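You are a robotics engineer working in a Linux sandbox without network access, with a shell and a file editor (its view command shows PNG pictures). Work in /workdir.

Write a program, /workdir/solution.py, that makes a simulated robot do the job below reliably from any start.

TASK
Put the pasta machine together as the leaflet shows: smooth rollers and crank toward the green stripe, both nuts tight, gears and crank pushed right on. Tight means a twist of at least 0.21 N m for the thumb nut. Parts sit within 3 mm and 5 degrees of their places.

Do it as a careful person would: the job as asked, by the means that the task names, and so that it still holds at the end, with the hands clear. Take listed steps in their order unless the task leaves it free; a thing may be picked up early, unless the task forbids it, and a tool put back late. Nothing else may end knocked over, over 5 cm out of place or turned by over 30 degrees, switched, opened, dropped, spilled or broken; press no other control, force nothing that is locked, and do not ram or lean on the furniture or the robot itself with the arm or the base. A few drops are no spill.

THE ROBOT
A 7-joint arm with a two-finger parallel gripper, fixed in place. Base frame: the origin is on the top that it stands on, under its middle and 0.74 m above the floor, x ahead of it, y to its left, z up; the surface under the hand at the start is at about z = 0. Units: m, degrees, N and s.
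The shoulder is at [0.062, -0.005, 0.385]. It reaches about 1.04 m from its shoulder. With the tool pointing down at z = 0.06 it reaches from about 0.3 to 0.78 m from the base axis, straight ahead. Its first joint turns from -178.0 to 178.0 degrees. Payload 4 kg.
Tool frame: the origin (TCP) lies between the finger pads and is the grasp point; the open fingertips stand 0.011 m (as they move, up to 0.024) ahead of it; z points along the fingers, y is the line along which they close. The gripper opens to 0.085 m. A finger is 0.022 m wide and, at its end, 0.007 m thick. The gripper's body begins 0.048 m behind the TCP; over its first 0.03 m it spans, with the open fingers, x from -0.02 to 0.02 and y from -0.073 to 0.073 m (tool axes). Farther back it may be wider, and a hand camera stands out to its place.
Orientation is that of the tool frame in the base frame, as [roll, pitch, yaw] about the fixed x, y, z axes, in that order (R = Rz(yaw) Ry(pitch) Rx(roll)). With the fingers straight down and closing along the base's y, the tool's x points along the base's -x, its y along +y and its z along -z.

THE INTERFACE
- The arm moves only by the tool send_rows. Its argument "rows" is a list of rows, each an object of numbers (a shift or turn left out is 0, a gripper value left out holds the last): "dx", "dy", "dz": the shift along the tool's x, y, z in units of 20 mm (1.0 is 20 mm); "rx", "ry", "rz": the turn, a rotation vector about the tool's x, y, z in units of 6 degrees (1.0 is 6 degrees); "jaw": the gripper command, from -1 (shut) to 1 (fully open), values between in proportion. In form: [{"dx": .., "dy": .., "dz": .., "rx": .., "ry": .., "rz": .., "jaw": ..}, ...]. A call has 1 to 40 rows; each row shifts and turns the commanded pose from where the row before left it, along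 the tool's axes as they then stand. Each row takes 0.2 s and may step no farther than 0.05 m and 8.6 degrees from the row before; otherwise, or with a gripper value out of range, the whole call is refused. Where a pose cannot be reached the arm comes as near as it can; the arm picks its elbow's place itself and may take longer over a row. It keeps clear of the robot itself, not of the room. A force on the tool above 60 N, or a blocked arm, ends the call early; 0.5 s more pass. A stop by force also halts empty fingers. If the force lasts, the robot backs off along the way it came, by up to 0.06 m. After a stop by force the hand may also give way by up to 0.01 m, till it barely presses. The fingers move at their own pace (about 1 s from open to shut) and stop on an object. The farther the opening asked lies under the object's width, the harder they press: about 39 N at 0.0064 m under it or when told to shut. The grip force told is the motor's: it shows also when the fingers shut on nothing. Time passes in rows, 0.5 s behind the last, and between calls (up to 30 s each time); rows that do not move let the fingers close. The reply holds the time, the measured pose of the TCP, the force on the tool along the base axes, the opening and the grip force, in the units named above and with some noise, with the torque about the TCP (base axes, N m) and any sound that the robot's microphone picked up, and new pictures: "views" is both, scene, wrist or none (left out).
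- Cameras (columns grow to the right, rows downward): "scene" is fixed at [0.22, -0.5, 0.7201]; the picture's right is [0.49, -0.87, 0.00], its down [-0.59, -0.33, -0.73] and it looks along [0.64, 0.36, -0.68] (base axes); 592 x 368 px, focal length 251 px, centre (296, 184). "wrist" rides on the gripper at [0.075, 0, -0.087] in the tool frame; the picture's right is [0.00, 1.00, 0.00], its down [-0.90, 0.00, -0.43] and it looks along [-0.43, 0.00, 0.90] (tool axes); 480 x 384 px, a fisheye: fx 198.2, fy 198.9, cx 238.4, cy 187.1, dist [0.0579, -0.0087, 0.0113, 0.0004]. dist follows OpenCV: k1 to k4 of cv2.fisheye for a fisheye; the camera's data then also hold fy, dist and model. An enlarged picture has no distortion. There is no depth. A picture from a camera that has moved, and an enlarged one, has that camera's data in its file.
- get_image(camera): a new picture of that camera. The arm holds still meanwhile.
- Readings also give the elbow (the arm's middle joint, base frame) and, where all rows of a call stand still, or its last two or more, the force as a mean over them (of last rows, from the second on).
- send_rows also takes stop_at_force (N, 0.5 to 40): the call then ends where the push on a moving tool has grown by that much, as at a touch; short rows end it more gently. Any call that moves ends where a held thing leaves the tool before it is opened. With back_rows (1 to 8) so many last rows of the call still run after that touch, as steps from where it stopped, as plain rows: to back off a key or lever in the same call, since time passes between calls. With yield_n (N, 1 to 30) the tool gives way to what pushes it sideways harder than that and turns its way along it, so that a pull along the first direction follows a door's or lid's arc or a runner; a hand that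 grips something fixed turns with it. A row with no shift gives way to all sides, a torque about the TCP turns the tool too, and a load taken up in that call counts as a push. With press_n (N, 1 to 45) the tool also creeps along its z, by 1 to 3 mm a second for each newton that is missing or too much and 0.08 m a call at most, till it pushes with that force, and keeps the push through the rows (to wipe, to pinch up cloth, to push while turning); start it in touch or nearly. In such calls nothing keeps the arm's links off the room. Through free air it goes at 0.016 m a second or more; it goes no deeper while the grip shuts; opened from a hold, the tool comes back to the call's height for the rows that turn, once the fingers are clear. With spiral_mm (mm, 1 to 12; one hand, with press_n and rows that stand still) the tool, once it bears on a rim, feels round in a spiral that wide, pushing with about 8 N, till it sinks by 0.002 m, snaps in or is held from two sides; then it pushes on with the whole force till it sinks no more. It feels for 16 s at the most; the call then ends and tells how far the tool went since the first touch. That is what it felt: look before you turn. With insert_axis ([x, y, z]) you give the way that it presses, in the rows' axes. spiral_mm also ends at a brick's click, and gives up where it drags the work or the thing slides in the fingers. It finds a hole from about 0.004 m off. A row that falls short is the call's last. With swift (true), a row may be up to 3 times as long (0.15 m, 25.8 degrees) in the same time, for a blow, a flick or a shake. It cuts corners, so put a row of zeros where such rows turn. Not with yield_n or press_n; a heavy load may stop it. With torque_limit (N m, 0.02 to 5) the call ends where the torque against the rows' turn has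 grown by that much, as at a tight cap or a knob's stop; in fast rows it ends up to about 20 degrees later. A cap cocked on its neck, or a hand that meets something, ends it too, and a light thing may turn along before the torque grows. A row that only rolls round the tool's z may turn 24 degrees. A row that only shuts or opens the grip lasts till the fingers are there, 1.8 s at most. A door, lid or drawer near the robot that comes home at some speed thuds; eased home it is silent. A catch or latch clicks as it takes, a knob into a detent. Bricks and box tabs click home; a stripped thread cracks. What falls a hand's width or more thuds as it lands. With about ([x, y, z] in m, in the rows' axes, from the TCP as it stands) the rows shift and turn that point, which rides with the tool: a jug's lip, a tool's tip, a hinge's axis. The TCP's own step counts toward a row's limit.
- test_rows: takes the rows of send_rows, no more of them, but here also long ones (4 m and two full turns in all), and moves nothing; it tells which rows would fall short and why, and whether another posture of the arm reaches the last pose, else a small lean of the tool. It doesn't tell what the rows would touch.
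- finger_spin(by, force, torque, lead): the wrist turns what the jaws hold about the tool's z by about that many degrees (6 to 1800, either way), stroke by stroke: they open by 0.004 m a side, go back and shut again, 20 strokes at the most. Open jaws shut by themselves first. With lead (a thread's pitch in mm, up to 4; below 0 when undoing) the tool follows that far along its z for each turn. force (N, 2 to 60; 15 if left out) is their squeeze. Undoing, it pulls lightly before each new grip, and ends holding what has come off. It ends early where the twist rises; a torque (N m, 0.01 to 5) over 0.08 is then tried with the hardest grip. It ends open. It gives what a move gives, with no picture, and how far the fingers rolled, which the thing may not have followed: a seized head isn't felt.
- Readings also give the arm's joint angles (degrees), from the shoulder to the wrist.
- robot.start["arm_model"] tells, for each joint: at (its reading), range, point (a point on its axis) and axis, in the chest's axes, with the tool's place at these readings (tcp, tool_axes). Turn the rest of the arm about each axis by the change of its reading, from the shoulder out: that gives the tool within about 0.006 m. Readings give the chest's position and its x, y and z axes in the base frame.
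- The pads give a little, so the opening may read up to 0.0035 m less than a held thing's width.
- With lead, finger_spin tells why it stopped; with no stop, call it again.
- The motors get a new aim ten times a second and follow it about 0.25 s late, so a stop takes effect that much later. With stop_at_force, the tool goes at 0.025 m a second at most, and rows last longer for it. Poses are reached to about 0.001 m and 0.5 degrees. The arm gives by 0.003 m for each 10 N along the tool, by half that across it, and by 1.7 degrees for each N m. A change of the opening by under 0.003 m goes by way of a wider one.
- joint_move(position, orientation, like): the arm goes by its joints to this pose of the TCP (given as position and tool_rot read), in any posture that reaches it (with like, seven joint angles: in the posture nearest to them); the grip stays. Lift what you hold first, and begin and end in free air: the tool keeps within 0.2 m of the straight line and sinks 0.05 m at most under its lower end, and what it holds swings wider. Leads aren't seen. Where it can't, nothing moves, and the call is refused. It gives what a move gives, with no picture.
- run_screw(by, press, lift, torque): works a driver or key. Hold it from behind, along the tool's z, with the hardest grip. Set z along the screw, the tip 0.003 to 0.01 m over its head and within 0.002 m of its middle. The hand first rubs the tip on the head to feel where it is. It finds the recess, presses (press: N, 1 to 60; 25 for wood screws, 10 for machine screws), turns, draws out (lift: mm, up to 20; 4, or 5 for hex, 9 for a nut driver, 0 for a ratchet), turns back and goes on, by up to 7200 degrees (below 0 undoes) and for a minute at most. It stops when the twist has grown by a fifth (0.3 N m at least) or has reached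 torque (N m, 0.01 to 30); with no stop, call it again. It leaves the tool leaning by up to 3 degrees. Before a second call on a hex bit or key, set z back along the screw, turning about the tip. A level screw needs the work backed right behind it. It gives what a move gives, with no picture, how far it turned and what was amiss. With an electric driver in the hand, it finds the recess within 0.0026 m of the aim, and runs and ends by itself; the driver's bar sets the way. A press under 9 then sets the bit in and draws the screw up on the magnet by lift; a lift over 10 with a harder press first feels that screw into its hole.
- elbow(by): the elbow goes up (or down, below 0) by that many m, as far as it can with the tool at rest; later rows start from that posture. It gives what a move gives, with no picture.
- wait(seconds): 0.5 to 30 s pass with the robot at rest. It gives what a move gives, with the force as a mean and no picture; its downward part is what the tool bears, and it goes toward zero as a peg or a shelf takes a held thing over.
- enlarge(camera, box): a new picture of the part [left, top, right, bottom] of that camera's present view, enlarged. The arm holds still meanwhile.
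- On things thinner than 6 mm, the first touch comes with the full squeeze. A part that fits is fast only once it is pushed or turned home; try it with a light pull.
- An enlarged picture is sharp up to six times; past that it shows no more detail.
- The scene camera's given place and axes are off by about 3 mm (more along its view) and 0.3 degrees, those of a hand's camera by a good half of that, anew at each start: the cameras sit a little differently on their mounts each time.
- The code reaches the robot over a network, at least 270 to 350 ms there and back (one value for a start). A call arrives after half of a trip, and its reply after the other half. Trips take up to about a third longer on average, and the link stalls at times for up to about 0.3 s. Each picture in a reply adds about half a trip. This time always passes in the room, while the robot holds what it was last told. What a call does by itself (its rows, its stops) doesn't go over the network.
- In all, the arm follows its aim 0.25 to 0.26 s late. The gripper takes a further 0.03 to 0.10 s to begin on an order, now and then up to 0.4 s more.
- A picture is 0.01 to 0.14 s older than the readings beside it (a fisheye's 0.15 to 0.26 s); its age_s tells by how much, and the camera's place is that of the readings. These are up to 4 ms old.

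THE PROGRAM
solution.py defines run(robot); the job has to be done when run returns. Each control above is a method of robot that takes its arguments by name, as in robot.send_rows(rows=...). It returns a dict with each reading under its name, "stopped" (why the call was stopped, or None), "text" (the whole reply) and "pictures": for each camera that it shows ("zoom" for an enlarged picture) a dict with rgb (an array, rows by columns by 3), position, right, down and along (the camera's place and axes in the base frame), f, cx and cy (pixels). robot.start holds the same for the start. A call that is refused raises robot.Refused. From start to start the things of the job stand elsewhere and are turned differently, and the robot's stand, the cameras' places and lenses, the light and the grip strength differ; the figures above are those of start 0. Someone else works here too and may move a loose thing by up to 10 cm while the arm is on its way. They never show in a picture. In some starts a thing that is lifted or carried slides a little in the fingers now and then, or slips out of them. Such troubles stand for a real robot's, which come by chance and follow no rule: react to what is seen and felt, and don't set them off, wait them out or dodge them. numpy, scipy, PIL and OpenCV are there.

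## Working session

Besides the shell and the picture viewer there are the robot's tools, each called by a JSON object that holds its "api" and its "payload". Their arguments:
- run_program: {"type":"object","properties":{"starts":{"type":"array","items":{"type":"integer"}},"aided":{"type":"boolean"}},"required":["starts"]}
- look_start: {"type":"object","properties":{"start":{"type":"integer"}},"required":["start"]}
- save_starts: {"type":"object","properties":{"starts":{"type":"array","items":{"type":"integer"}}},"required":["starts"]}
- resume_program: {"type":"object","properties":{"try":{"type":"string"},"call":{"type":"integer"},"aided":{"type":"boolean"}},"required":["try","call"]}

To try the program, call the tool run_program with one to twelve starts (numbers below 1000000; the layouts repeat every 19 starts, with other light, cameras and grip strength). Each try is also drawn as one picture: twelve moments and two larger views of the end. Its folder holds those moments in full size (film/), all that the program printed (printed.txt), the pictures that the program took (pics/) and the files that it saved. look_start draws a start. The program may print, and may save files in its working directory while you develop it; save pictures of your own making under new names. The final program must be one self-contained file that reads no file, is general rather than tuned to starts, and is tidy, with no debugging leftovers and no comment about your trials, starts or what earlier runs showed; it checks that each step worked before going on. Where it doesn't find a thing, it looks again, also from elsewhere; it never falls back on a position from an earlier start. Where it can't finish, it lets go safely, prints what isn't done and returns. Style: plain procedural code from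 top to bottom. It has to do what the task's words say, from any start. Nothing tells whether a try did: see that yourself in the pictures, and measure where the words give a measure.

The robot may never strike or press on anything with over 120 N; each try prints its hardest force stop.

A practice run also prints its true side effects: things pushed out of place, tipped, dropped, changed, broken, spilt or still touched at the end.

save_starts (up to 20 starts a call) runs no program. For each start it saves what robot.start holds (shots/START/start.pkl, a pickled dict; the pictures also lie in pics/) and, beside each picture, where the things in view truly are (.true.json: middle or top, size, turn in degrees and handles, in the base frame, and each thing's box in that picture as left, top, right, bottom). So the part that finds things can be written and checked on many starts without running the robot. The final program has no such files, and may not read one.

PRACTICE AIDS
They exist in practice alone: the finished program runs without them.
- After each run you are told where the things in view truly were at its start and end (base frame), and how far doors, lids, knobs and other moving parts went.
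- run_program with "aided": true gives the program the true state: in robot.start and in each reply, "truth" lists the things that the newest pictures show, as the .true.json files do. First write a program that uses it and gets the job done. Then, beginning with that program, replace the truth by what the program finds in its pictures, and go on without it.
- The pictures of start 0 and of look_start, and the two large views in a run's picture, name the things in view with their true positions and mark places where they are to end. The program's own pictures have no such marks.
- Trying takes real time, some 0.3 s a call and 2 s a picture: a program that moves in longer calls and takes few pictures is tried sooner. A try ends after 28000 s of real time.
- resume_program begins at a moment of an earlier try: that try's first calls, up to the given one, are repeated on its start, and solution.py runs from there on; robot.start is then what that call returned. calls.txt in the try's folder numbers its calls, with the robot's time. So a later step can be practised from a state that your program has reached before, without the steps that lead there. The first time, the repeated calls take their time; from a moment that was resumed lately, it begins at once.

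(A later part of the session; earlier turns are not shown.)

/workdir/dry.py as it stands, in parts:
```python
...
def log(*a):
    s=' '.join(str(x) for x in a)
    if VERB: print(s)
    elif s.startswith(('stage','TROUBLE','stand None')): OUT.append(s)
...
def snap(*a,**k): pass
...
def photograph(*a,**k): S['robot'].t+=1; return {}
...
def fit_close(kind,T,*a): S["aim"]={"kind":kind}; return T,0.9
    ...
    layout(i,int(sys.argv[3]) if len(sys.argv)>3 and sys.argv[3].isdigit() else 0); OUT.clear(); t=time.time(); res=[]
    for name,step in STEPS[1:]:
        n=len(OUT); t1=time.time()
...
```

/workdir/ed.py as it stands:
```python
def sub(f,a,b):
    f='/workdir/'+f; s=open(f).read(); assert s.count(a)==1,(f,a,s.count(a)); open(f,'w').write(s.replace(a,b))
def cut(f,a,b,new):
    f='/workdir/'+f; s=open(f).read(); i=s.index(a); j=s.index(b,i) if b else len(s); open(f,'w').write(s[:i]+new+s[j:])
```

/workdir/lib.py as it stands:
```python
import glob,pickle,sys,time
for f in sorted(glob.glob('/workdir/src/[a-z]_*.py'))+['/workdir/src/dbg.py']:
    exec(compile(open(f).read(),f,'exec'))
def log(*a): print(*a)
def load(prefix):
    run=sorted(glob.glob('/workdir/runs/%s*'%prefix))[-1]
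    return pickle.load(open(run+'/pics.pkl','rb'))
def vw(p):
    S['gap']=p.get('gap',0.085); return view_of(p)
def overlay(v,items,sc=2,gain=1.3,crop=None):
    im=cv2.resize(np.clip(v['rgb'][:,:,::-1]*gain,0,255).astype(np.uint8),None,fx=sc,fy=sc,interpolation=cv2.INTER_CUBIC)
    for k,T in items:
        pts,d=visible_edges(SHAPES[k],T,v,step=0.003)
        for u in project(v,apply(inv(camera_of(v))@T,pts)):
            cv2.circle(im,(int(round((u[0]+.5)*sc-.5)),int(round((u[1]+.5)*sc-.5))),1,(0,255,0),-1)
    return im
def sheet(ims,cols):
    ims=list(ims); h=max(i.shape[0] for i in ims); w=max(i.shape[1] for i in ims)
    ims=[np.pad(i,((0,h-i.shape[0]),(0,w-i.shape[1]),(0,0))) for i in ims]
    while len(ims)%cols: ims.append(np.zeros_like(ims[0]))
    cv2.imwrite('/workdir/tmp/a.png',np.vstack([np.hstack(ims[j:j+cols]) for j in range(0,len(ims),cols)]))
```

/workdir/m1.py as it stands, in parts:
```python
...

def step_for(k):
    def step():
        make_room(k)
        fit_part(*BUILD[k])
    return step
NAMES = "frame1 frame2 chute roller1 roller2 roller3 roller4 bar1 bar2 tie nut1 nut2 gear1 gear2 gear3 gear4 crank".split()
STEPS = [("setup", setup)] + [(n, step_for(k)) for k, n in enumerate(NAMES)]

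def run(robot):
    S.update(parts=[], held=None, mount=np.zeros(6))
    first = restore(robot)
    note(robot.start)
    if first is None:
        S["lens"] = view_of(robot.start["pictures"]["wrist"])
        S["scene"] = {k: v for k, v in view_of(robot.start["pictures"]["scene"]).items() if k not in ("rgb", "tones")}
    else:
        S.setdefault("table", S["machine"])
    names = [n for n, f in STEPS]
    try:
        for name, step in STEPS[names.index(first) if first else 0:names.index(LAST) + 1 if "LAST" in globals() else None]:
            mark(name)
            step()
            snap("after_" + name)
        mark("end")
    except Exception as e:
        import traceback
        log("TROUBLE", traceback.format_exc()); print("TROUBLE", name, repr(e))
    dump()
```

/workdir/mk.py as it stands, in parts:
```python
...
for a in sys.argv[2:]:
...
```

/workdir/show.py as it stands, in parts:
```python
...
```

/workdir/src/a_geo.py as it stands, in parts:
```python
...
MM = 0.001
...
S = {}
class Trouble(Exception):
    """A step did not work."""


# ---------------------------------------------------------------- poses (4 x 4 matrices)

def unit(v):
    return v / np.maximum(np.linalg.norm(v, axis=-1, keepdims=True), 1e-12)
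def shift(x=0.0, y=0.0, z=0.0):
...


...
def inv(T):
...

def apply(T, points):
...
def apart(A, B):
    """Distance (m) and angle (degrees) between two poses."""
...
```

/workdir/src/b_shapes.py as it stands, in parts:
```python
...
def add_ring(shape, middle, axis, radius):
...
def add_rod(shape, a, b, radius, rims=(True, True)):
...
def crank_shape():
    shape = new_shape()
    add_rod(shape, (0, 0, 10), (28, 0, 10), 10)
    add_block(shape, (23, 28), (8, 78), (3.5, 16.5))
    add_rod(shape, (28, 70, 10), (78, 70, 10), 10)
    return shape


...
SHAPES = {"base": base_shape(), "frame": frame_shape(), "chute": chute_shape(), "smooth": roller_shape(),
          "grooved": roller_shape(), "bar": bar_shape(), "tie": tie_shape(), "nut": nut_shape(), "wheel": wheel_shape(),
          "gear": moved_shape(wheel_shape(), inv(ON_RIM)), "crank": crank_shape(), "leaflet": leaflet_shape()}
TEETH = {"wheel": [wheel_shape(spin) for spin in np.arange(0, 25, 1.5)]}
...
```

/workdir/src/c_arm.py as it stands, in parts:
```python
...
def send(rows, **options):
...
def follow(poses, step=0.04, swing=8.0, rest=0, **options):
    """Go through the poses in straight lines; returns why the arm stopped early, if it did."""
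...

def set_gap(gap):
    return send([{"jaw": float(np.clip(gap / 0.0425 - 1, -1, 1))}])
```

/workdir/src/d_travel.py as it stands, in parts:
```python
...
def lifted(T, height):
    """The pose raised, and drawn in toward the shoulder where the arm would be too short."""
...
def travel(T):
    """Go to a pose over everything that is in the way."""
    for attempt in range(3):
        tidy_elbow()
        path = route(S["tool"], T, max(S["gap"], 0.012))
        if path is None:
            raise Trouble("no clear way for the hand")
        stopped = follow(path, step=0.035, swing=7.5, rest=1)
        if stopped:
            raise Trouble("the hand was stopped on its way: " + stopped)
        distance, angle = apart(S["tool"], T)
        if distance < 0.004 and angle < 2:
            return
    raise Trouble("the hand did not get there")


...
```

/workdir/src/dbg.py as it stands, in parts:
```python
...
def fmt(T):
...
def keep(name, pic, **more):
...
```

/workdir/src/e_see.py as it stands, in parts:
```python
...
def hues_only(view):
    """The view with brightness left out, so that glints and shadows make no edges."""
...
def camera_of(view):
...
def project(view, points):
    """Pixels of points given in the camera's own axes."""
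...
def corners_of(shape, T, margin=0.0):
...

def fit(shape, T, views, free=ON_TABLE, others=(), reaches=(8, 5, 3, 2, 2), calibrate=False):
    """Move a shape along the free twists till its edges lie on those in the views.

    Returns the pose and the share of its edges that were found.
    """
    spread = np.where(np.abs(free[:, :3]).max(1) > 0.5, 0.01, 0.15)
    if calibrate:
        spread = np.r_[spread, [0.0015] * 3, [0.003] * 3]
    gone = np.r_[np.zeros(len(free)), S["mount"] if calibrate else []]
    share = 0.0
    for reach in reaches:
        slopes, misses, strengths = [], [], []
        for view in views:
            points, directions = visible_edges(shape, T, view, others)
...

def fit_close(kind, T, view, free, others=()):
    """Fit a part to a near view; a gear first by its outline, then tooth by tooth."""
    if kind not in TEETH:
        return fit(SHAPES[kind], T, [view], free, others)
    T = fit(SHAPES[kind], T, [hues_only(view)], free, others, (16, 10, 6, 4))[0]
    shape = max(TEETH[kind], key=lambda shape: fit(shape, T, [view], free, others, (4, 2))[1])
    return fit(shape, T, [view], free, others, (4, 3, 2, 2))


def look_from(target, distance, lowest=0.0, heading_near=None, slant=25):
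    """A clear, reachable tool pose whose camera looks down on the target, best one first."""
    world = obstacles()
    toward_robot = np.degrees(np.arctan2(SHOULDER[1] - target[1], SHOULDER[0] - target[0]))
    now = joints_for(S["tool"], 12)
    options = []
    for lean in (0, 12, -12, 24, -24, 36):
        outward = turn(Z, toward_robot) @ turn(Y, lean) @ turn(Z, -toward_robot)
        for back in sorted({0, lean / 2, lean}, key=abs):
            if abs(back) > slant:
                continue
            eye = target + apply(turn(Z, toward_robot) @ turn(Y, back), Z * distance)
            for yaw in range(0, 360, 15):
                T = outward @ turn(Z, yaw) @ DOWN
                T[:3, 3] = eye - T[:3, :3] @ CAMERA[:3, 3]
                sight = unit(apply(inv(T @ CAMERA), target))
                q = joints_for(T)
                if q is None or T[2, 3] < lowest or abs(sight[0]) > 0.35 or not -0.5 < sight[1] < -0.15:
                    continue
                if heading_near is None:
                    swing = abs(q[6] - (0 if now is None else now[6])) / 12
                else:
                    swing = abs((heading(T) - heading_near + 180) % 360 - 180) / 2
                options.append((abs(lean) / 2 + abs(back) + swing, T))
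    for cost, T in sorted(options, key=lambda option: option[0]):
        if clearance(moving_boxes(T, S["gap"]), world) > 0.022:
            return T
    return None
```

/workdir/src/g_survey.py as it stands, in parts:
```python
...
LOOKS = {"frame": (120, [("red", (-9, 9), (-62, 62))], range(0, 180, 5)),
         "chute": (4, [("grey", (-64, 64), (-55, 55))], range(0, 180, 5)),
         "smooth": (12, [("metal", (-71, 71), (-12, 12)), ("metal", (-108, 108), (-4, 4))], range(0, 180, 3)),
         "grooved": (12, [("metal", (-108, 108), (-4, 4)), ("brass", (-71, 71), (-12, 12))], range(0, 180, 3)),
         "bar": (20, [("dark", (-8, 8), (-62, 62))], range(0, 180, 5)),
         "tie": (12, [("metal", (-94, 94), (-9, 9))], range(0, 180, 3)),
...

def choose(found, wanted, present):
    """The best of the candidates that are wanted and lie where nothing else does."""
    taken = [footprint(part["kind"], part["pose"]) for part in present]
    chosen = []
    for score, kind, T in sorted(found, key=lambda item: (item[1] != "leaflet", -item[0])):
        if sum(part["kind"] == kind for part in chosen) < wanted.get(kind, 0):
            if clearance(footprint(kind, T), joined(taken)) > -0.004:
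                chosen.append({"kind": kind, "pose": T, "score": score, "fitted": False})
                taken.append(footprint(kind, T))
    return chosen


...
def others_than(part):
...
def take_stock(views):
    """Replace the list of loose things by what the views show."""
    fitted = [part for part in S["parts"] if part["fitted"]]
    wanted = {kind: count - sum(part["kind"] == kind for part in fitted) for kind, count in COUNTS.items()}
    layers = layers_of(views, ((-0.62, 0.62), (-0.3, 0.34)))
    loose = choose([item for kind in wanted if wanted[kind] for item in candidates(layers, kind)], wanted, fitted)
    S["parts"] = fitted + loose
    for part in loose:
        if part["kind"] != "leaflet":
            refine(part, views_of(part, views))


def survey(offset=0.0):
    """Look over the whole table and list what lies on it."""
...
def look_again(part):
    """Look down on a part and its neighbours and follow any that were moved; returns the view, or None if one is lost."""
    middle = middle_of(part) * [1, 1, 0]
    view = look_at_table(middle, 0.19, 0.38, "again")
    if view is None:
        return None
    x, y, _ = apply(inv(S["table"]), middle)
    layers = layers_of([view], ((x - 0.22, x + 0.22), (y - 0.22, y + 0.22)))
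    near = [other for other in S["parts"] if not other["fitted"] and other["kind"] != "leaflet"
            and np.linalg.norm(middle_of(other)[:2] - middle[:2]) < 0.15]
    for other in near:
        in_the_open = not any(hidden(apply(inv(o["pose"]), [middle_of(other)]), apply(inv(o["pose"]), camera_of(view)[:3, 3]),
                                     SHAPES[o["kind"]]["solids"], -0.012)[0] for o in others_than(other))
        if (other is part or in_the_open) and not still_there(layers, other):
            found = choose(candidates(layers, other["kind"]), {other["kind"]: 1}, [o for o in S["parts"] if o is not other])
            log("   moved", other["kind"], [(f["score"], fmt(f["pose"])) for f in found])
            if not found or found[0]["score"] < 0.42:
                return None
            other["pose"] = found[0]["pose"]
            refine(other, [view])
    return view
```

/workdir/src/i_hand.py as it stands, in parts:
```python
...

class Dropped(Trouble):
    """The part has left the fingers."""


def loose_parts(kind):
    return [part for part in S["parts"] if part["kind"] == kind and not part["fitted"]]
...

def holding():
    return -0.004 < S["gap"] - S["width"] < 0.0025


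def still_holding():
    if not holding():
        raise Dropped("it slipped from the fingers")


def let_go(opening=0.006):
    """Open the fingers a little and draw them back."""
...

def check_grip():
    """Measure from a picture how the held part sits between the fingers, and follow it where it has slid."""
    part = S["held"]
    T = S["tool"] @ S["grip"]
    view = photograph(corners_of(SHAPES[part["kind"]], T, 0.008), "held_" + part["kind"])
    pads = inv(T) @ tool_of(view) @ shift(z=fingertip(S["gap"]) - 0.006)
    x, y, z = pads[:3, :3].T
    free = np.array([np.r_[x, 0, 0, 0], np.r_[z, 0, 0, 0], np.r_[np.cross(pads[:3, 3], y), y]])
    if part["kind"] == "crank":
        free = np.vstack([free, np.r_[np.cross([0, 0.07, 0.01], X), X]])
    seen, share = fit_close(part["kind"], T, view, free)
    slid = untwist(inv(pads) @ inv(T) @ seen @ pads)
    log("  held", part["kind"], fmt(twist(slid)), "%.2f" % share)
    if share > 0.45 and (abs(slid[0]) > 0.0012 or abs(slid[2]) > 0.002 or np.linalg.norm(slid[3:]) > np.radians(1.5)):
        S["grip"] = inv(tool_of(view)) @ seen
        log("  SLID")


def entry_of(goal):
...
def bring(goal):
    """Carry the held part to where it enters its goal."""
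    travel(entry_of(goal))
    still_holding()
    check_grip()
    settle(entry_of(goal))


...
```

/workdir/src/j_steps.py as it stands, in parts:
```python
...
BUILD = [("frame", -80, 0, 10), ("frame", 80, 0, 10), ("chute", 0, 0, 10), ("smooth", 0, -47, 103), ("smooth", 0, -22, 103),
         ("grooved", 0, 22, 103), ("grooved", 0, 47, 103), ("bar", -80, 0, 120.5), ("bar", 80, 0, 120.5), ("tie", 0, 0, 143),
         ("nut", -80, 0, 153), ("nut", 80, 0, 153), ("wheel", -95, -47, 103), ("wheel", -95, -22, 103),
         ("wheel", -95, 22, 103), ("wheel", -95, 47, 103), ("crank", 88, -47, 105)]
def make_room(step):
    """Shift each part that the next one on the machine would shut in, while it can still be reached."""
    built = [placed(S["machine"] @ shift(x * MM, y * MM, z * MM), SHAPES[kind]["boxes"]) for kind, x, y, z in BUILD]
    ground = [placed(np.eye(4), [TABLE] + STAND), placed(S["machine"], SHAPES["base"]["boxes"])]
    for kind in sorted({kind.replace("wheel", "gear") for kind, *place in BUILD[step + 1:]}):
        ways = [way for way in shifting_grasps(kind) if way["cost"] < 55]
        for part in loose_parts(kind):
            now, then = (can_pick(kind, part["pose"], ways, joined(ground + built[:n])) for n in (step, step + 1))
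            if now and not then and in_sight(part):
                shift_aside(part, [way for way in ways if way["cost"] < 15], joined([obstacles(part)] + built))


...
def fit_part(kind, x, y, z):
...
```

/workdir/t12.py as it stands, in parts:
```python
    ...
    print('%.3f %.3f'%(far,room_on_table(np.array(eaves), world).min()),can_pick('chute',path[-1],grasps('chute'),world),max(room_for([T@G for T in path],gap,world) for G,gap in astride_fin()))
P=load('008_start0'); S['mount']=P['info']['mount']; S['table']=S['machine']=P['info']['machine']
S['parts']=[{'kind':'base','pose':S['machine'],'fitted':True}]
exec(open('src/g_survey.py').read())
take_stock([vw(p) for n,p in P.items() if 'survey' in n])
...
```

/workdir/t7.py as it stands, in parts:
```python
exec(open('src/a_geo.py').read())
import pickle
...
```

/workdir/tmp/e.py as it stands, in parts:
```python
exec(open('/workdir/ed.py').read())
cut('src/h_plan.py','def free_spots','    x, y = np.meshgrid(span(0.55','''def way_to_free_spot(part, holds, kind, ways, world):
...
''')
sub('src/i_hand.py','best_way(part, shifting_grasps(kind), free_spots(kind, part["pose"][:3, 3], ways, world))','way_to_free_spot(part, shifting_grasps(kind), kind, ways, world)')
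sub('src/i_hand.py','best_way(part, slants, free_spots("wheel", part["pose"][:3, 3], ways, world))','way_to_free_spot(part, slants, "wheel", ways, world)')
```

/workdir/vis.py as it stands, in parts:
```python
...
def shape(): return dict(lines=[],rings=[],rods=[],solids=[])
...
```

{"api": "resume_program", "payload": {"try": "012_start13", "call": 319, "aided": true}}

```text
start 13: the program ran to its end; ended at 983 s after 55 calls; force stops 0; side effects: none; picture: runs/018_start13/film.png
truly, at the start (base frame, m): side frame middle [0.624, 0.069, 0.062], turned -178.0 degrees; bearing bar middle [0.707, 0.15, 0.011], turned 176.0 degrees; side frame middle [0.271, 0.082, 0.062], turned -178.0 degrees; bearing bar middle [0.501, -0.033, 0.011], turned 113.0 degrees; pasta chute middle [0.806, -0.028, 0.031], turned -57.0 degrees; smooth roller middle [0.753, 0.311, 0.012], turned 94.0 degrees; roller gear middle [0.522, 0.314, 0.007], turned 170.0 degrees; smooth roller middle [0.716, 0.25, 0.012], turned 92.0 degrees; roller gear middle [0.588, 0.299, 0.007], turned -177.0 degrees; grooved roller middle [0.133, 0.306, 0.012], turned 90.0 degrees; roller gear middle [0.442, 0.277, 0.007], turned -179.0 degrees; grooved roller middle [0.19, 0.245, 0.012], turned 92.0 degrees; roller gear middle [0.357, 0.288, 0.007], turned 176.0 degrees; tie bar middle [0.467, 0.233, 0.005], turned 178.0 degrees; roller crank middle [0.182, 0.1, 0.01], turned 179.0 degrees; thumb nut middle [0.621, 0.17, 0.007], turned 99.0 degrees
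truly, at the end (base frame, m): side frame middle [0.53, 0.115, 0.072], turned -180.0 degrees; bearing bar middle [0.37, 0.115, 0.132], turned 1.0 degrees; side frame middle [0.37, 0.116, 0.072], turned 180.0 degrees; bearing bar middle [0.53, 0.116, 0.132], turned 0.0 degrees; pasta chute middle [0.449, 0.115, 0.041], turned -180.0 degrees; smooth roller middle [0.449, 0.138, 0.115], turned 90.0 degrees; roller gear middle [0.522, 0.314, 0.007], turned 170.0 degrees; smooth roller middle [0.451, 0.162, 0.115], turned 89.0 degrees; roller gear middle [0.588, 0.299, 0.007], turned -177.0 degrees; grooved roller middle [0.451, 0.069, 0.115], turned 90.0 degrees; roller gear middle [0.442, 0.277, 0.007], turned -179.0 degrees; grooved roller middle [0.451, 0.094, 0.115], turned 90.0 degrees; roller gear middle [0.357, 0.288, 0.007], turned 176.0 degrees; tie bar middle [0.451, 0.115, 0.148], turned 180.0 degrees; roller crank middle [0.325, 0.163, 0.078], turned -12.0 degrees; thumb nut middle [0.53, 0.115, 0.16], turned 95.0 degrees
```

```bash
cd /workdir; cut -c1-250 runs/018_start13/log.txt | tail -48; python3 show.py 018 4 0.8 '*held*' '*crank_[idofh]*' '*check*'; cat tmp/dall.txt
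```

```text
    #333 t908 (181.4 -80.3 27.7 | -0.1 -30.0 89.7) F [0.5 0.3 0.2] M [ 0.03  0.01 -0.02] g19.9/22 q 52 59 -9 112 35 42 -2 stopped in row 5: FORCE
    #334 t910 (181.4 -80.2 27.6 | 0.0 -30.0 89.7) F [-0.2  0.  -0.2] M [-0.   -0.02  0.02] g28.3/0 q 52 59 -9 112 35 42 -2
    #335 t911 (181.5 -100.8 63.3 | 0.0 -29.9 89.7) F [-0.6 -0.4  0.2] M [-0.04  0.02  0.01] g27.8/0 q 52 55 -12 110 32 48 0
    #336 t915 (229.3 -73.8 291.9 | 0.4 -0.2 60.3) F [ 0.2  0.9 -0.3] M [-0.   -0.02 -0.01] g27.8/0 q 30 2 -20 129 1 50 9
   still gear 0.80
   still nut 0.85
   still crank 0.79
plan crank (181.3 -67.8 0.0 | 0.0 0.0 -89.9) ('(63.3 70.0 28.6 | 0.0 -10.0 180.0)', '(91.0 -43.6 105.6 | 20.0 0.0 0.0)')
    #338 t917 (229.3 -73.8 291.9 | 0.4 -0.2 60.3) F [ 0.8  0.7 -0.3] M [-0.04  0.    0.  ] g27.8/0 q 30 2 -20 129 1 50 9
    #339 t920 (252.2 -141.5 87.3 | -0.3 -10.0 89.5) F [-0.1  0.4  0.1] M [ 0.01 -0.04 -0.01] g28.8/0 q 56 42 -13 127 32 24 -7
  close crank (-0.3 -0.2 0.0 | 0.0 0.0 -0.2) 0.57
    #341 t924 (250.8 -130.8 29.9 | 0.1 -9.8 90.0) F [0.6 0.5 0.4] M [-0.03  0.03  0.02] g27.7/0 q 63 51 -3 129 37 11 -12
    #342 t925 (250.9 -130.9 30.1 | 0.2 -9.8 90.0) F [ 0.2 -1.1  1.2] M [ 0.04  0.01 -0.01] g19.8/22 q 63 51 -3 129 37 11 -12
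    #343 t927 (250.8 -131.0 55.2 | 0.1 -9.7 90.0) F [-0.4  0.3 -0.6] M [0.   0.02 0.01] g19.8/22 q 60 47 -7 129 36 16 -10
    #344 t934 (180.7 12.4 156.9 | -20.5 -9.2 -176.6) F [ 0.6  0.1 -0.8] M [ 0.01 -0.02  0.01] g19.8/22 q 29 34 -32 140 61 42 67
  held crank (-2.5 0.0 0.9 | -0.1 1.9 0.0) 0.60
  SLID
    #346 t936 (183.1 12.2 157.8 | -20.6 -10.3 -176.1) F [ 0.2  1.  -0.1] M [ 0.02 -0.    0.01] g19.8/22 q 30 34 -32 141 62 42 64
    #347 t937 (184.6 11.5 158.3 | -20.5 -10.7 -176.1) F [-0.2 -0.6 -0.7] M [-0.   -0.04  0.  ] g19.8/21 q 31 33 -32 141 62 42 63
    #348 t938 (177.8 11.1 157.7 | -20.5 -10.7 -176.2) F [ 0.2 -0.8 -0.8] M [0.   0.   0.01] g19.8/22 q 30 34 -31 140 63 42 64
    #349 t940 (170.5 11.3 158.6 | -20.5 -10.7 -176.2) F [-0.4  1.  -1.5] M [ 0.02 -0.01  0.03] g19.8/22 q 29 34 -31 140 63 43 66
    #350 t942 (160.8 10.8 158.0 | -20.5 -10.7 -176.2) F [ 0.2  0.3 -1.6] M [ 0.01 -0.    0.02] g19.8/22 q 28 34 -31 138 63 43 68
    #351 t943 (155.5 10.8 158.7 | -20.5 -10.9 -176.0) F [ 0.7  0.2 -1.4] M [ 0.07 -0.08  0.01] g19.8/22 q 27 34 -31 138 63 43 69
  in -1.7 False
  seat crank (-1.7 -0.3 1.2 | 0.0 -0.0 0.0)
   truth [{'name': 'roller crank', 'centre': [0.32, 0.13, 0.128], 'size': [0.09, 0.02, 0.078], 'yaw': -90.0, 'tilt': 89, 'foot_top_z': [0.102, 0.153]}]
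    #353 t947 (155.0 16.1 126.0 | -20.3 -10.8 -176.8) F [-1.5  4.1  2. ] M [-0.16 -0.03 -0.33] g19.8/22 q 30 40 -26 140 73 40 58
    #354 t950 (157.3 6.1 93.2 | -20.6 -10.5 -176.2) F [ 0.4  8.7 -1.7] M [-0.09 -0.07 -0.49] g20.3/22 q 33 46 -24 139 80 39 49
    #355 t952 (155.7 -24.9 72.4 | -20.3 -11.0 -175.6) F [ 0.5  4.  -2.4] M [-0.15 -0.03 -0.18] g20.0/22 q 37 51 -24 134 80 40 47
    #356 t955 (155.9 -56.9 65.0 | -20.6 -10.9 -175.8) F [ 2.9  3.3 -3.2] M [-0.18 -0.07 -0.16] g20.0/22 q 39 53 -26 129 75 42 51
   truth [{'name': 'roller crank', 'centre': [0.32, 0.165, 0.083], 'size': [0.09, 0.02, 0.078], 'yaw': 156.0, 'tilt': 88, 'foot_top_z': [0.037, 0.13]}]
    #358 t958 (156.1 -57.0 65.2 | -20.5 -10.7 -175.8) F [-0.9 -0.4  0.3] M [-0.   -0.03  0.02] g25.7/0 q 39 52 -26 129 74 42 51
    #359 t959 (163.2 -72.3 102.9 | -20.3 -11.2 -175.3) F [-0.2 -0.2 -0.6] M [-0.02  0.01 -0.01] g25.7/0 q 39 47 -30 128 66 46 58
   truth [{'name': 'roller crank', 'centre': [0.322, 0.163, 0.078], 'size': [0.09, 0.02, 0.078], 'yaw': -7.0, 'tilt': 94, 'foot_top_z': [0.03, 0.126]}]
    #361 t961 (163.2 -71.9 102.5 | -20.4 -11.1 -175.3) F [ 0.9 -0.8 -0.2] M [ 0.02  0.01 -0.03] g11.6/0 q 39 47 -30 128 66 46 58
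    #362 t963 (163.0 -72.0 103.2 | -20.6 -11.2 -175.3) F [ 0.3 -0.2  0.1] M [0.01 0.01 0.02] g11.6/0 q 48 44 -17 128 59 38 65 short: row 1
    #363 t966 (140.4 -46.7 162.2 | -0.2 -0.0 179.9) F [ 0.1 -0.4  0.2] M [-0.   -0.02 -0.02] g11.6/0 q 5 32 -37 132 41 29 104
    #364 t969 (142.6 -47.6 132.8 | 0.1 0.2 179.9) F [0.1 0.1 0.1] M [ 0.02  0.12 -0.04] g11.6/0 q 10 35 -30 134 48 22 98
    #365 t972 (127.5 -47.9 133.0 | 0.1 0.3 -180.0) F [ 0.7 -0.1  0.5] M [-0.01 -0.01 -0.01] g11.6/0 q 8 36 -32 131 47 25 101 stopped in row 14: FORCE
  pushed to 116.47326246529117
    #366 t975 (141.7 -47.1 172.3 | -0.1 -0.4 179.9) F [ 0.8 -0.   0.6] M [ 0.04 -0.02 -0.02] g11.6/0 q 3 30 -40 132 40 30 105
   truth [{'name': 'roller crank', 'centre': [0.325, 0.163, 0.078], 'size': [0.09, 0.02, 0.078], 'yaw': -12.0, 'tilt': 93, 'foot_top_z': [0.031, 0.125]}]
   truth [{'name': 'roller crank', 'centre': [0.325, 0.163, 0.078], 'size': [0.09, 0.02, 0.078], 'yaw': -12.0, 'tilt': 93, 'foot_top_z': [0.031, 0.125]}]
== MARK x_look call 368 real 131
    #369 t978 (141.8 -47.2 172.5 | -0.2 -0.3 -180.0) F [ 0.8 -0.9  0.4] M [ 0.03 -0.02 -0.03] g11.6/0 q 18 25 -19 132 20 25 126 short: row 1
    #370 t980 (85.3 -46.1 243.7 | 0.4 -0.2 179.4) F [-0.6 -0.8  0.1] M [-0.02 -0.02  0.  ] g11.6/0 q 8 20 -24 119 12 43 140
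    #372 t982 (125.6 -47.1 292.4 | -0.3 0.1 179.9) F [ 1.   0.8 -0.2] M [0.   0.02 0.01] g11.6/0 q 8 11 -28 119 7 51 141
== MARK end call 374 real 138
0 cpu 11 sim 925 chute: chute None; bar; drag-105
1 cpu 13 sim 993 chute: chute | roller1: tie | nut1: nut | crank: crank
2 cpu 17 sim 997 roller4: grooved | nut2: nut | crank: crank
3 cpu 11 sim 906 roller1: tie
4 cpu 13 sim 915 nut1: nut | nut2: nut
5 cpu 12 sim 978 nut1: nut | crank: crank
6 cpu 14 sim 958 roller1: tie | nut1: nut
7 cpu 11 sim 899 chute: chute None; drag45 | roller4: bar
8 cpu 13 sim 922 nut1: nut
9 cpu 16 sim 954 roller1: tie | nut1: nut
10 cpu 18 sim 1015 chute: chute | roller1: tie | roller4: grooved | crank: crank
11 cpu 20 sim 1076 chute: chute | roller4: grooved | nut1: nut | crank: crank
12 cpu 17 sim 1045 chute: chute | roller1: tie | roller4: grooved | crank: crank
13 cpu 13 sim 919 roller1: tie | crank: crank
14 cpu 14 sim 947 chute: chute None; drag-75 | roller1: tie | roller2: smooth
15 cpu 11 sim 894 chute: chute
16 cpu 11 sim 881 nut1: nut
17 cpu 16 sim 1049 chute: chute | roller1: tie | roller4: grooved | crank: crank
18 cpu 17 sim 1078 chute: chute | roller1: tie | roller4: grooved | nut2: nut | crank: crank
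```

View /workdir/tmp/a.png

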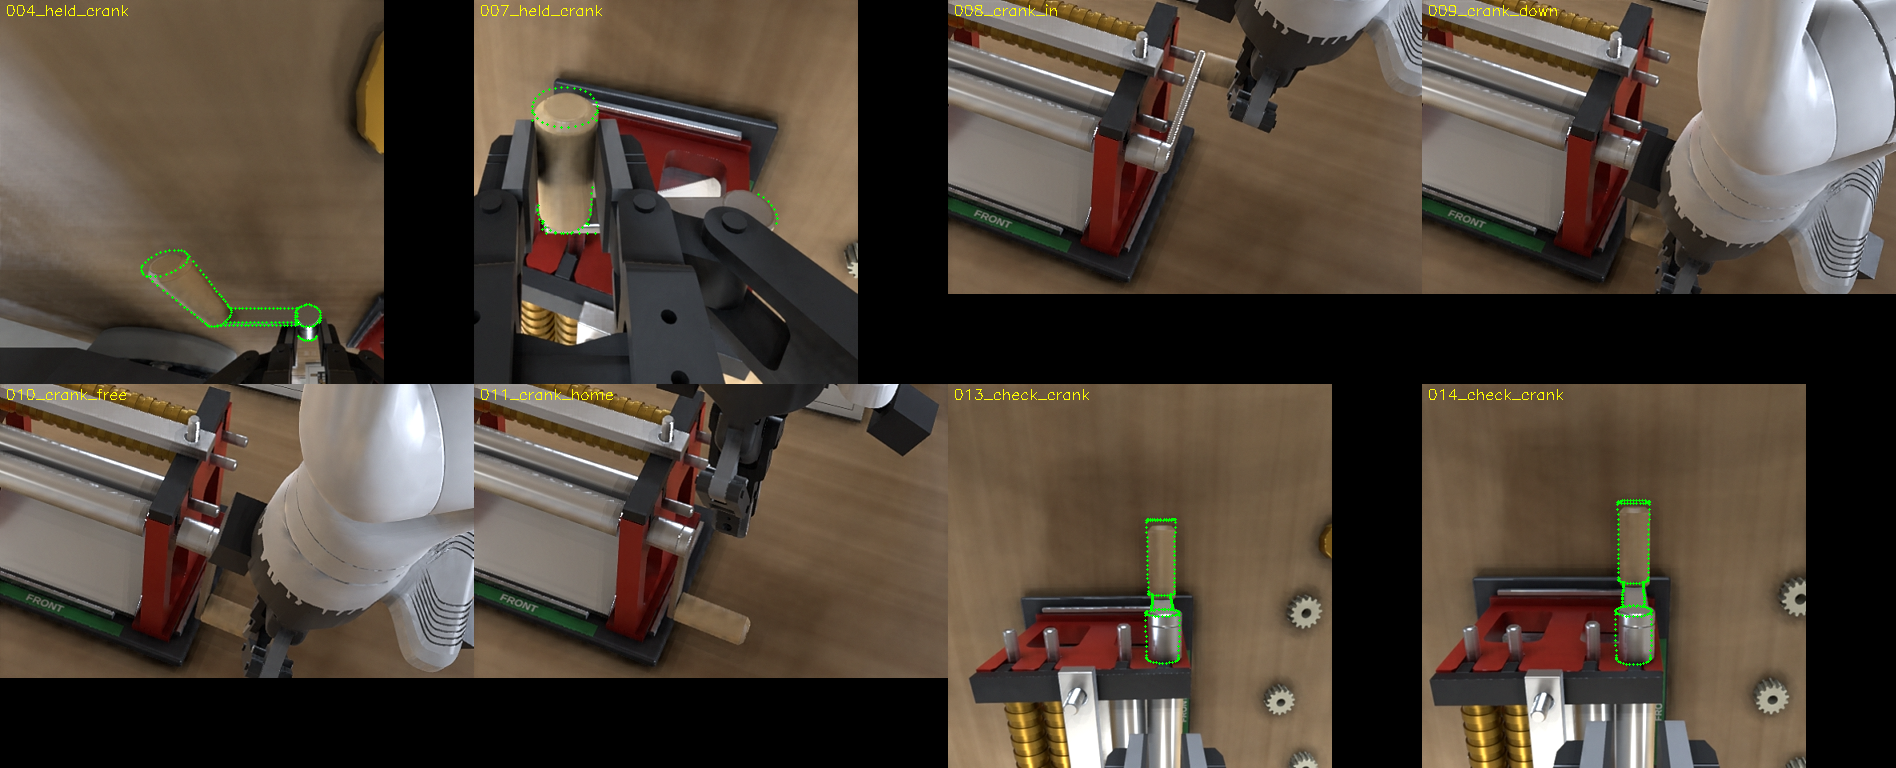

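```bash
cd /workdir; cat > tmp/t.py <<'EOF'
exec(open('lib.py').read())
ims=[]
for run,n in (('016','006_close_crank'),('016','007_held_crank'),('018','007_held_crank'),('018','006_close_crank')):
    P=load(run); S['mount']=P['info']['mount']; p=P[n]; v=vw(p)
    T=p['tool']@p['grip'] if 'held' in n else [q for q in p['parts'] if q['kind']=='crank'][0]['pose']
    if 'close' in n: T=fit(SHAPES['crank'],T,[v])[0]
    im=overlay(v,[('crank',T)],4,1.1)
    px=project(v,apply(inv(camera_of(v))@T,(0.053,0.07,0.01)))*4
    x,y=int(px[0]),int(px[1]); ims.append(im[max(y-430,0):y+430,max(x-230,0):x+230])
sheet(ims,4)
EOF
python3 tmp/t.py
```

```text
(no output)
```

View /workdir/tmp/a.png

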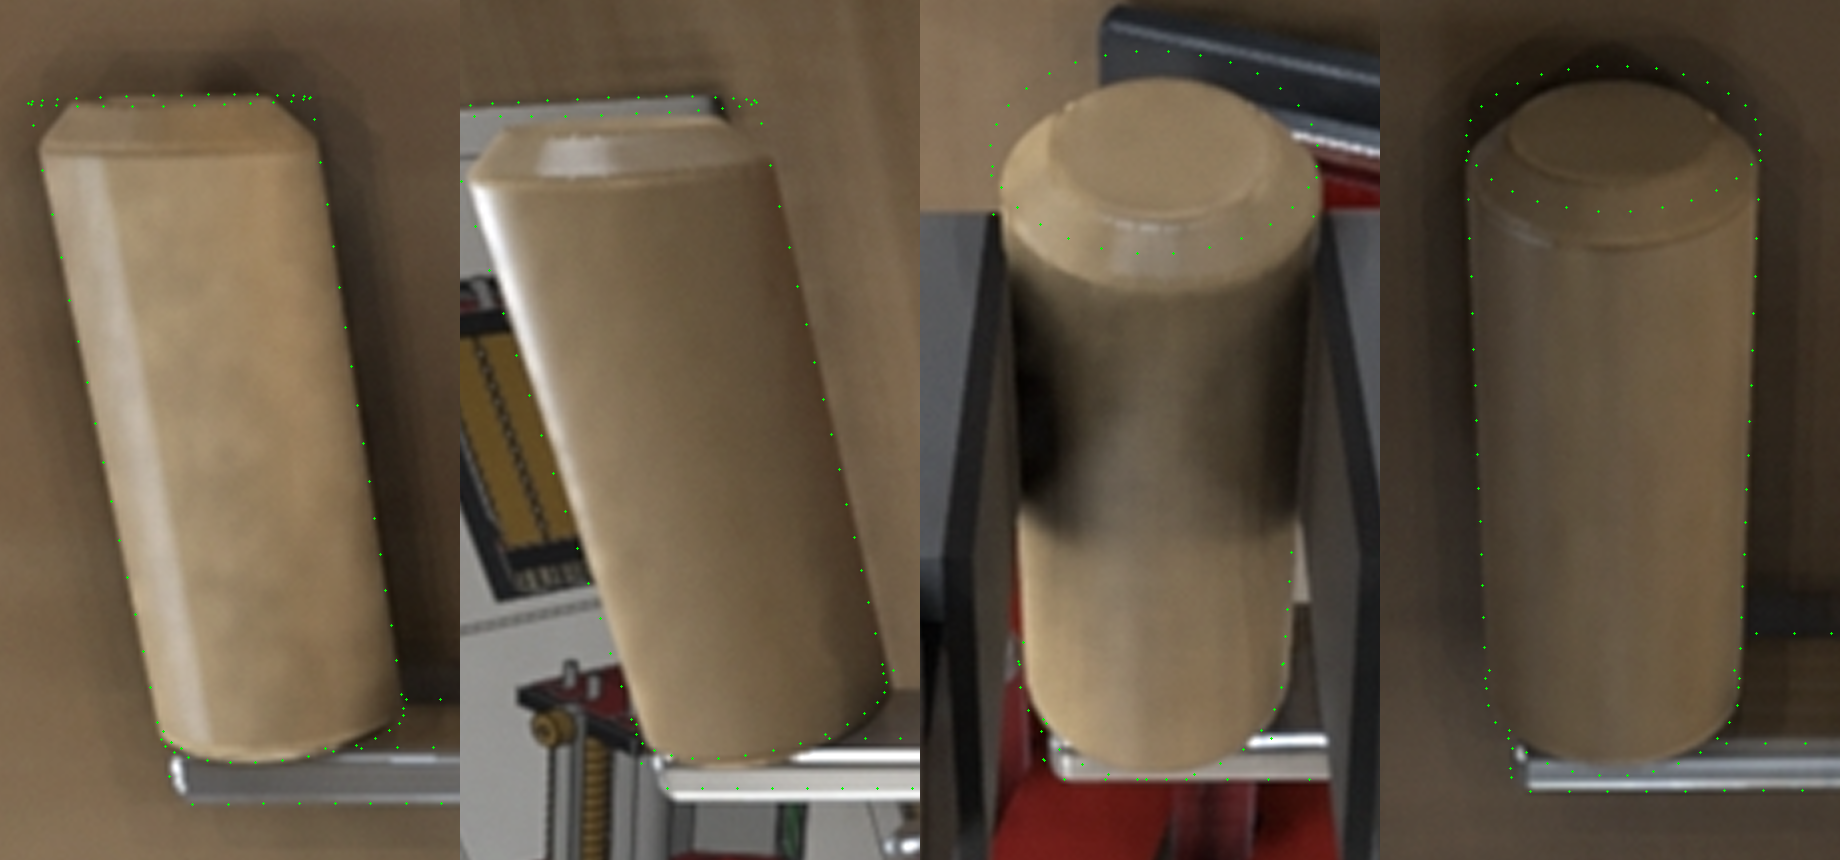

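```bash
cd /workdir; python3 - <<'EOF'
exec(open('/workdir/ed.py').read())
sub('src/b_shapes.py','''    add_rod(shape, (28, 70, 10), (78, 70, 10), 10)
''','''    add_rod(shape, (28.5, 70, 10), (74.3, 70, 10), 9.9)
    add_ring(shape, (78, 70, 10), X, 7)
    shape["boxes"][-1][1, 0] = 0.078
''')
sub('src/a_geo.py','''    """A step did not work."""
''','''    """A step did not work."""


class Dropped(Trouble):
    """The part has left the fingers."""
''')
sub('src/i_hand.py','''class Dropped(Trouble):
    """The part has left the fingers."""


''','')
sub('src/i_hand.py','''def holding():
    return -0.004 < S["gap"] - S["width"] < 0.0025


def still_holding():
    if not holding():
        raise Dropped("it slipped from the fingers")


''','')
sub('src/c_arm.py','''def set_gap(gap):''','''def holding():
    return -0.004 < S["gap"] - S["width"] < 0.0025


def still_holding():
    if S["held"] and not holding():
        raise Dropped("it slipped from the fingers")


def set_gap(gap):''')
sub('src/d_travel.py','''        if stopped:
            raise Trouble''','''        if stopped:
            send([{"dz": 0.0}] * 3)
        still_holding()
        if stopped:
            raise Trouble''')
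sub('src/i_hand.py','''    travel(entry_of(goal))
    still_holding()
''','''    travel(entry_of(goal))
''')
sub('src/g_survey.py','''        if sum(part["kind"] == kind for part in chosen) < wanted.get(kind, 0):''','''        if sum(family(part["kind"]) == family(kind) for part in chosen) < wanted.get(family(kind), 0):''')
sub('src/g_survey.py','''def choose(found''','''def family(kind):
    return "gear" if kind == "wheel" else kind


def choose(found''')
sub('src/g_survey.py','''sum(part["kind"] == kind for part in fitted) for kind''','''sum(family(part["kind"]) == kind for part in fitted) for kind''')
sub('src/g_survey.py','''for kind in wanted if wanted[kind] for item in''','''for kind in LOOKS if wanted[family(kind)] for item in''')
sub('src/g_survey.py','''{other["kind"]: 1}''','''{family(other["kind"]): 1}''')
sub('src/j_steps.py','kind.replace("wheel", "gear")','family(kind)')
for n in ('in','down','free','home'): sub('src/j_steps.py','    snap("crank_%s", (0.12, -0.03, 0.1), 0.1)\n'%n,'')
cut('m1.py','def step_for','NAMES','''def after(k):
    part = [p for p in S["parts"] if p["fitted"] and apart(p["pose"], S["machine"] @ shift(*np.array(BUILD[k][1:]) * MM))[0] < 0.02 and p["kind"] == BUILD[k][0]][-1]
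    view = photograph(corners_of(SHAPES[part["kind"]], part["pose"], 0.01), "check_" + part["kind"])
    seen, share = fit_close(part["kind"], part["pose"], view, np.eye(6)[:3], others_than(part))
    log("  check", part["kind"], fmt(inv(part["pose"]) @ seen), "%.2f" % share)


def step_for(k):
    def step():
        for attempt in range(4):
            try:
                make_room(k)
                fit_part(*BUILD[k])
                after(k)
                return
            except Dropped:
                log("DROPPED", S["held"]["kind"]); print("dropped", S["held"]["kind"])
                S["held"] = None
                reply = S["robot"].get_image(camera="wrist"); keep("drop", reply["pictures"]["wrist"])
                snap("drop", (0, 0, 0), 0.5)
                follow([lifted(S["tool"], 0.06)])
                survey()
                for p in S["parts"]:
                    if not p["fitted"]: log("  part", p["kind"], fmt(inv(S["machine"]) @ p["pose"]), "%.2f" % p.get("score", 0))
        raise Trouble("dropped too often")
    return step


def final():
    set_gap(0.085)
    for x, y in ((-0.1, -0.03), (0.12, -0.03), (0, 0)):
        T = look_from(apply(S["machine"], (x * 1.5, y, 0.1)), 0.28)
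        if T is not None:
            travel(T)
            photograph(apply(S["machine"], [(x + a, b, c) for a in (-0.07, 0.07) for b in (-0.08, 0.08) for c in (0.01, 0.17)]), "final")
    print("done")
''')
sub('m1.py','for k, n in enumerate(NAMES)]','for k, n in enumerate(NAMES)] + [("final", final)]')
sub('m1.py','''print("TROUBLE", name, repr(e))''','''print("TROUBLE", name, repr(e))
        snap("trouble", (0, 0, 0), 0.5); keep("trouble", S["robot"].get_image(camera="wrist")["pictures"]["wrist"])''')
sub('dry.py','def check_grip','def after(k): pass\ndef check_grip')
sub('dry.py',"for name,step in STEPS[1:]:","for name,step in STEPS[1:-1]:")
EOF
cat > tmp/t.py <<'EOF'
exec(open('lib.py').read())
for run,n in (('016','006_close_crank'),('016','007_held_crank'),('018','007_held_crank'),('018','006_close_crank')):
    P=load(run); S['mount']=P['info']['mount']; p=P[n]; v=vw(p)
    if 'held' in n:
        S.update(held={'kind':'crank'},tool=p['tool'],grip=p['grip']); photograph=lambda *a:v; check_grip()
    else:
        T=[q for q in p['parts'] if q['kind']=='crank'][0]['pose']; U,s=fit(SHAPES['crank'],T,[v]); print(fmt(inv(T)@U),s)
EOF
python3 tmp/t.py; cat tdet.py; python3 tdet.py 008_start0 008_start3 008_start5 008_start10 008_start13 008_start17 2>&1 | cut -c1-200 | tail -30; ./dall.sh 0 "[0,1]"
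```

```text
(0.6 -0.5 0.0 | 0.0 0.0 0.1) 0.5603448275862069
  held crank (-1.5 -0.0 0.8 | 0.6 -0.7 0.0) 0.77
  SLID
  held crank (3.0 0.2 -3.9 | 4.1 0.6 -0.7) 0.52
  SLID
(-0.1 -0.2 0.0 | 0.0 0.0 -0.3) 0.6118881118881119
exec(open('lib.py').read())
KN={'side frame':'frame','bearing bar':'bar','pasta chute':'chute','smooth roller':'smooth','grooved roller':'grooved','roller gear':'gear','tie bar':'tie','roller crank':'crank','thumb nut':'nut'}
def tpose(t):
    k=KN[t['name']]; c=t['centre']; y=t['yaw']
    if k in('smooth','grooved'): return k,flat(c[0],c[1],y+90)
    if k=='crank': return k,flat(c[0],c[1],y-90)@shift(-0.039,-0.035)
    return k,flat(c[0],c[1],y)
if __name__=='__main__':
  for s in sys.argv[1:]:
    P=load(s); S.clear(); S['mount']=P['info']['mount']; S['machine']=P['info']['machine']
    V=[vw(p) for n,p in P.items() if 'survey' in n]
    S['parts']=[{'kind':'base','pose':S['machine'],'fitted':True}]; S['held']=None
    t=time.time(); take_stock(V)
    print(s,'%.1f s'%(time.time()-t))
    TT=[tpose(t) for t in P['info']['truth']]
    for kind in COUNTS:
        row=[]
        for p in S['parts'][1:]:
            k,T,sc=p['kind'],p['pose'],p['score']
            if k!=kind: continue
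            d,U=min([(np.linalg.norm(T[:2,3]-U[:2,3]),U) for kk,U in TT if kk==k]+[(9,None)],key=lambda x:x[0])
            if d<0.02: row.append('%.2f/%.2f[%.1f,%.1f]'%(sc,p['share'],d*1000,0 if k in('nut','gear') else (heading(T)-heading(U)+90)%180-90))
            else:
                m=inv(S['machine'])@T; row.append('%.2f/%.2f(%d,%d,%d)'%(sc,p['share'],m[0,3]*1000,m[1,3]*1000,heading(m)))
        print(' |',kind,*row,end='')
    print()
Traceback (most recent call last):
  File "/workdir/tdet.py", line 13, in <module>
    t=time.time(); take_stock(V)
                   ~~~~~~~~~~^^^
  File "/workdir/src/g_survey.py", line 217, in take_stock
    layers = layers_of(views, ((-0.62, 0.62), (-0.3, 0.34)))
  File "/workdir/src/g_survey.py", line 83, in layers_of
    plan, seen = spread_out(views, sights, window, level * MM)
                 ~~~~~~~~~~^^^^^^^^^^^^^^^^^^^^^^^^^^^^^^^^^^^
  File "/workdir/src/g_survey.py", line 41, in spread_out
    points = apply(S["table"], np.dstack([x, y, np.full_like(x, height)]))
                   ~^^^^^^^^^
KeyError: 'table'
0 cpu 16 sim 925 chute: chute None; bar; drag-105
1 cpu 19 sim 993 chute: chute | roller1: tie | nut1: nut | crank: crank
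```

```bash
cd /workdir; python3 - <<'EOF'
exec(open('/workdir/ed.py').read())
sub('src/e_see.py','reaches=(8, 5, 3, 2, 2), calibrate=False):','reaches=(8, 5, 3, 2, 2), calibrate=False, give=0.01):')
sub('src/e_see.py','> 0.5, 0.01, 0.15)','> 0.5, give, 15 * give)')
cut('src/e_see.py','def fit_close','def look_from','''def fit_close(kind, T, view, free, others=(), give=0.01):
    """Fit a part to a near view; a gear first by its outline, then tooth by tooth."""
    if kind not in TEETH:
        return fit(SHAPES[kind], T, [view], free, others, give=give)
    T = fit(SHAPES[kind], T, [hues_only(view)], free, others, (16, 10, 6, 4), give=3 * give)[0]
    shape = max(TEETH[kind], key=lambda shape: fit(shape, T, [view], free, others, (4, 2), give=give)[1])
    return fit(shape, T, [view], free, others, (4, 3, 2, 2), give=give)


''')
sub('src/i_hand.py','''    if part["kind"] == "crank":
        free = np.vstack([free, np.r_[np.cross([0, 0.07, 0.01], X), X]])
    seen, share = fit_close(part["kind"], T, view, free)''','''    seen, share = fit_close(part["kind"], T, view, free, give=0.0003)''')
sub('tdet.py',"S['machine']=P['info']['machine']","S['table']=S['machine']=P['info']['machine']")
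sub('tdet.py',"            k,T,sc=p['kind'],p['pose'],p['score']","            k,T,sc=p['kind'],p['pose'],p['score']; p['share']=0\n            if k=='wheel' and kind=='gear': row.append('WHEEL')")
EOF
cat > theld.py <<'EOF'
exec(open('lib.py').read())
for run in sys.argv[1:]:
    P=load(run); S['mount']=P['info']['mount']
    for n,p in P.items():
        if '_held' in n:
            v=vw(p); print(run,n[:3],end='')
            S.update(held={'kind':p['held']},tool=p['tool'],grip=p['grip']); photograph=lambda *a:v; check_grip()
EOF
python3 theld.py 011 012_start10 012_start13 014 016 017 018;  python3 tdet.py 008_start0 008_start3 008_start5 008_start10 008_start13 008_start17 2>&1 | sed 's/\/0.00//g' | cut -c1-420 | tail -30
```

```text
012_start10 028  held frame (0.4 -0.0 0.2 | 0.0 -0.1 0.0) 0.54
012_start10 032  held frame (-0.6 -0.0 0.0 | 0.0 -0.2 0.0) 0.63
012_start13 029  held frame (-0.0 -0.0 -0.2 | -0.0 0.1 0.0) 0.68
012_start13 033  held frame (0.1 -0.0 -0.1 | -0.0 0.1 0.0) 0.75
012_start13 037  held chute (0.4 -0.0 0.9 | 0.0 -0.2 0.0) 0.58
012_start13 052  held smooth (0.1 0.0 0.1 | 0.0 -0.1 -0.0) 0.68
012_start13 056  held smooth (-0.1 -0.0 0.1 | -0.0 -0.1 -0.0) 0.70
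012_start13 060  held grooved (-0.4 0.0 0.4 | 0.0 -0.1 0.0) 0.75
012_start13 064  held grooved (-0.6 -0.0 0.0 | 0.0 0.0 -0.0) 0.68
012_start13 068  held bar (0.3 -0.0 0.0 | 0.0 0.0 -0.0) 0.58
012_start13 072  held bar (-0.0 -0.0 0.0 | 0.0 0.1 0.0) 0.58
012_start13 076  held tie (0.1 0.0 0.2 | 0.0 -0.1 0.0) 0.61
012_start13 079  held tie (-0.3 0.0 0.1 | -0.0 -0.1 -0.0) 0.94
012_start13 083  held nut (0.3 -0.0 0.2 | 0.0 0.0 0.0) 0.62
014 004  held gear (0.2 0.0 0.7 | 0.0 0.2 -0.0) 0.56
014 009  held wheel (0.3 -0.0 0.3 | 0.0 -0.0 0.0) 0.37
016 004  held crank (-0.5 -0.0 0.0 | 0.0 0.1 -0.0) 0.65
016 007  held crank (-1.3 0.0 0.2 | -0.0 -0.3 -0.0) 0.70
  SLID
017 004  held crank (-0.5 0.0 0.1 | 0.0 -0.0 0.0) 0.66
017 007  held crank (-0.1 0.0 0.3 | -0.0 0.1 -0.0) 0.64
018 004  held crank (-0.1 0.0 0.1 | 0.0 0.1 -0.0) 0.60
018 007  held crank (-0.0 0.0 -0.0 | -0.0 -0.1 0.0) 0.45
008_start0 7.4 s
 | frame 0.65[0.8,0.1] 0.47[0.3,-0.6] | chute 0.58[0.2,0.2] | smooth 0.79[1.9,1.2] 0.76[0.4,0.1] | grooved 0.72[1.0,-0.0] 0.71[1.0,-0.5] | bar 0.67[0.4,-0.6] 0.55[0.5,-0.8] | tie 0.78[1.2,-0.2] | nut 0.86(32,-120,0) 0.75[0.2,0.0] | gear 0.86[0.8,0.0] 0.84[0.5,0.0] 0.84[1.5,0.0] 0.84[0.9,0.0] | crank 0.73[0.6,-0.5] | leaflet 0.46(-75,159,-6)
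008_start3 7.2 s
 | frame 0.66[1.6,0.4] 0.62[1.1,0.1] | chute 0.76[1.3,-0.3] | smooth 0.79[1.8,1.2] 0.77[1.2,-0.3] | grooved 0.79[1.6,-0.0] 0.75[1.1,-0.1] | bar 0.68[1.3,-0.0] 0.55[1.1,-0.1] | tie 0.80[1.0,-0.3] | nut 0.88(198,-83,0) 0.80[1.0,0.0] | gear 0.84[0.7,0.0] 0.82[1.4,0.0] 0.82[1.4,0.0] 0.80[1.7,0.0] | crank 0.71[1.1,-0.6] | leaflet 0.46(3,212,2)
008_start5 7.4 s
 | frame 0.65[0.7,0.1] 0.57[0.4,0.1] | chute 0.66[0.4,-0.6] | smooth 0.79[1.4,0.4] 0.77[2.1,0.5] | grooved 0.74[0.5,0.3] 0.71[1.3,0.9] | bar 0.75[0.2,0.3] 0.68[0.4,0.4] | tie 0.78[0.6,0.6] | nut 0.82[1.3,0.0] 0.73(153,-36,0) | gear 0.86[1.0,0.0] 0.85[1.3,0.0] 0.84[1.7,0.0] 0.84[0.7,0.0] | crank 0.71[0.8,0.5] | leaflet 0.50(91,219,0)
008_start10 6.8 s
 | frame 0.60[1.1,0.3] 0.58[0.9,-0.2] | chute 0.66[1.7,-0.2] | smooth 0.80[1.5,1.9] 0.79[0.4,0.0] | grooved 0.79[1.9,-0.5] 0.77[1.6,-0.4] | bar 0.60[1.6,-0.1] 0.52[1.3,-0.4] | tie 0.79[1.3,-0.5] | nut 0.88(144,-85,0) 0.86[1.5,0.0] | gear 0.87[1.7,0.0] 0.87[1.8,0.0] 0.86[1.6,0.0] 0.84[1.4,0.0] | crank 0.68[4.2,-0.1] | leaflet 0.50(68,200,0)
008_start13 7.6 s
 | frame 0.62[0.9,-0.1] 0.48[0.2,-0.3] | chute 0.59[0.7,0.1] | smooth 0.78[1.0,0.3] 0.73[0.8,0.6] | grooved 0.74[0.4,0.1] 0.73[0.7,-0.1] | bar 0.73[0.6,0.3] 0.69[1.2,-0.5] | tie 0.79[1.0,0.3] | nut 0.80(150,-193,0) 0.79[0.7,0.0] | gear 0.87[0.7,0.0] 0.85[1.4,0.0] 0.84[1.5,0.0] 0.83[0.4,0.0] | crank 0.63[0.8,0.3] | leaflet 0.45(-24,207,4)
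008_start17 7.3 s
 | frame 0.64[1.2,0.3] 0.61[0.9,-0.4] | chute 0.80[1.7,-0.2] | smooth 0.77[4.3,-2.3] 0.72[0.2,0.8] | grooved 0.73[0.8,0.3] 0.71[1.2,0.6] | bar 0.56[1.3,-0.1] 0.55[0.5,0.4] | tie 0.79[0.9,-0.4] | nut 0.82[0.8,0.0] 0.77(137,-115,0) | gear 0.85[1.0,0.0] 0.85[1.0,0.0] 0.85[1.2,0.0] 0.83[0.9,0.0] | crank 0.76[0.8,-0.3] | leaflet 0.49(44,212,0)
```

```bash
cd /workdir; python3 mk.py m1.py
```

```text
(no output)
```

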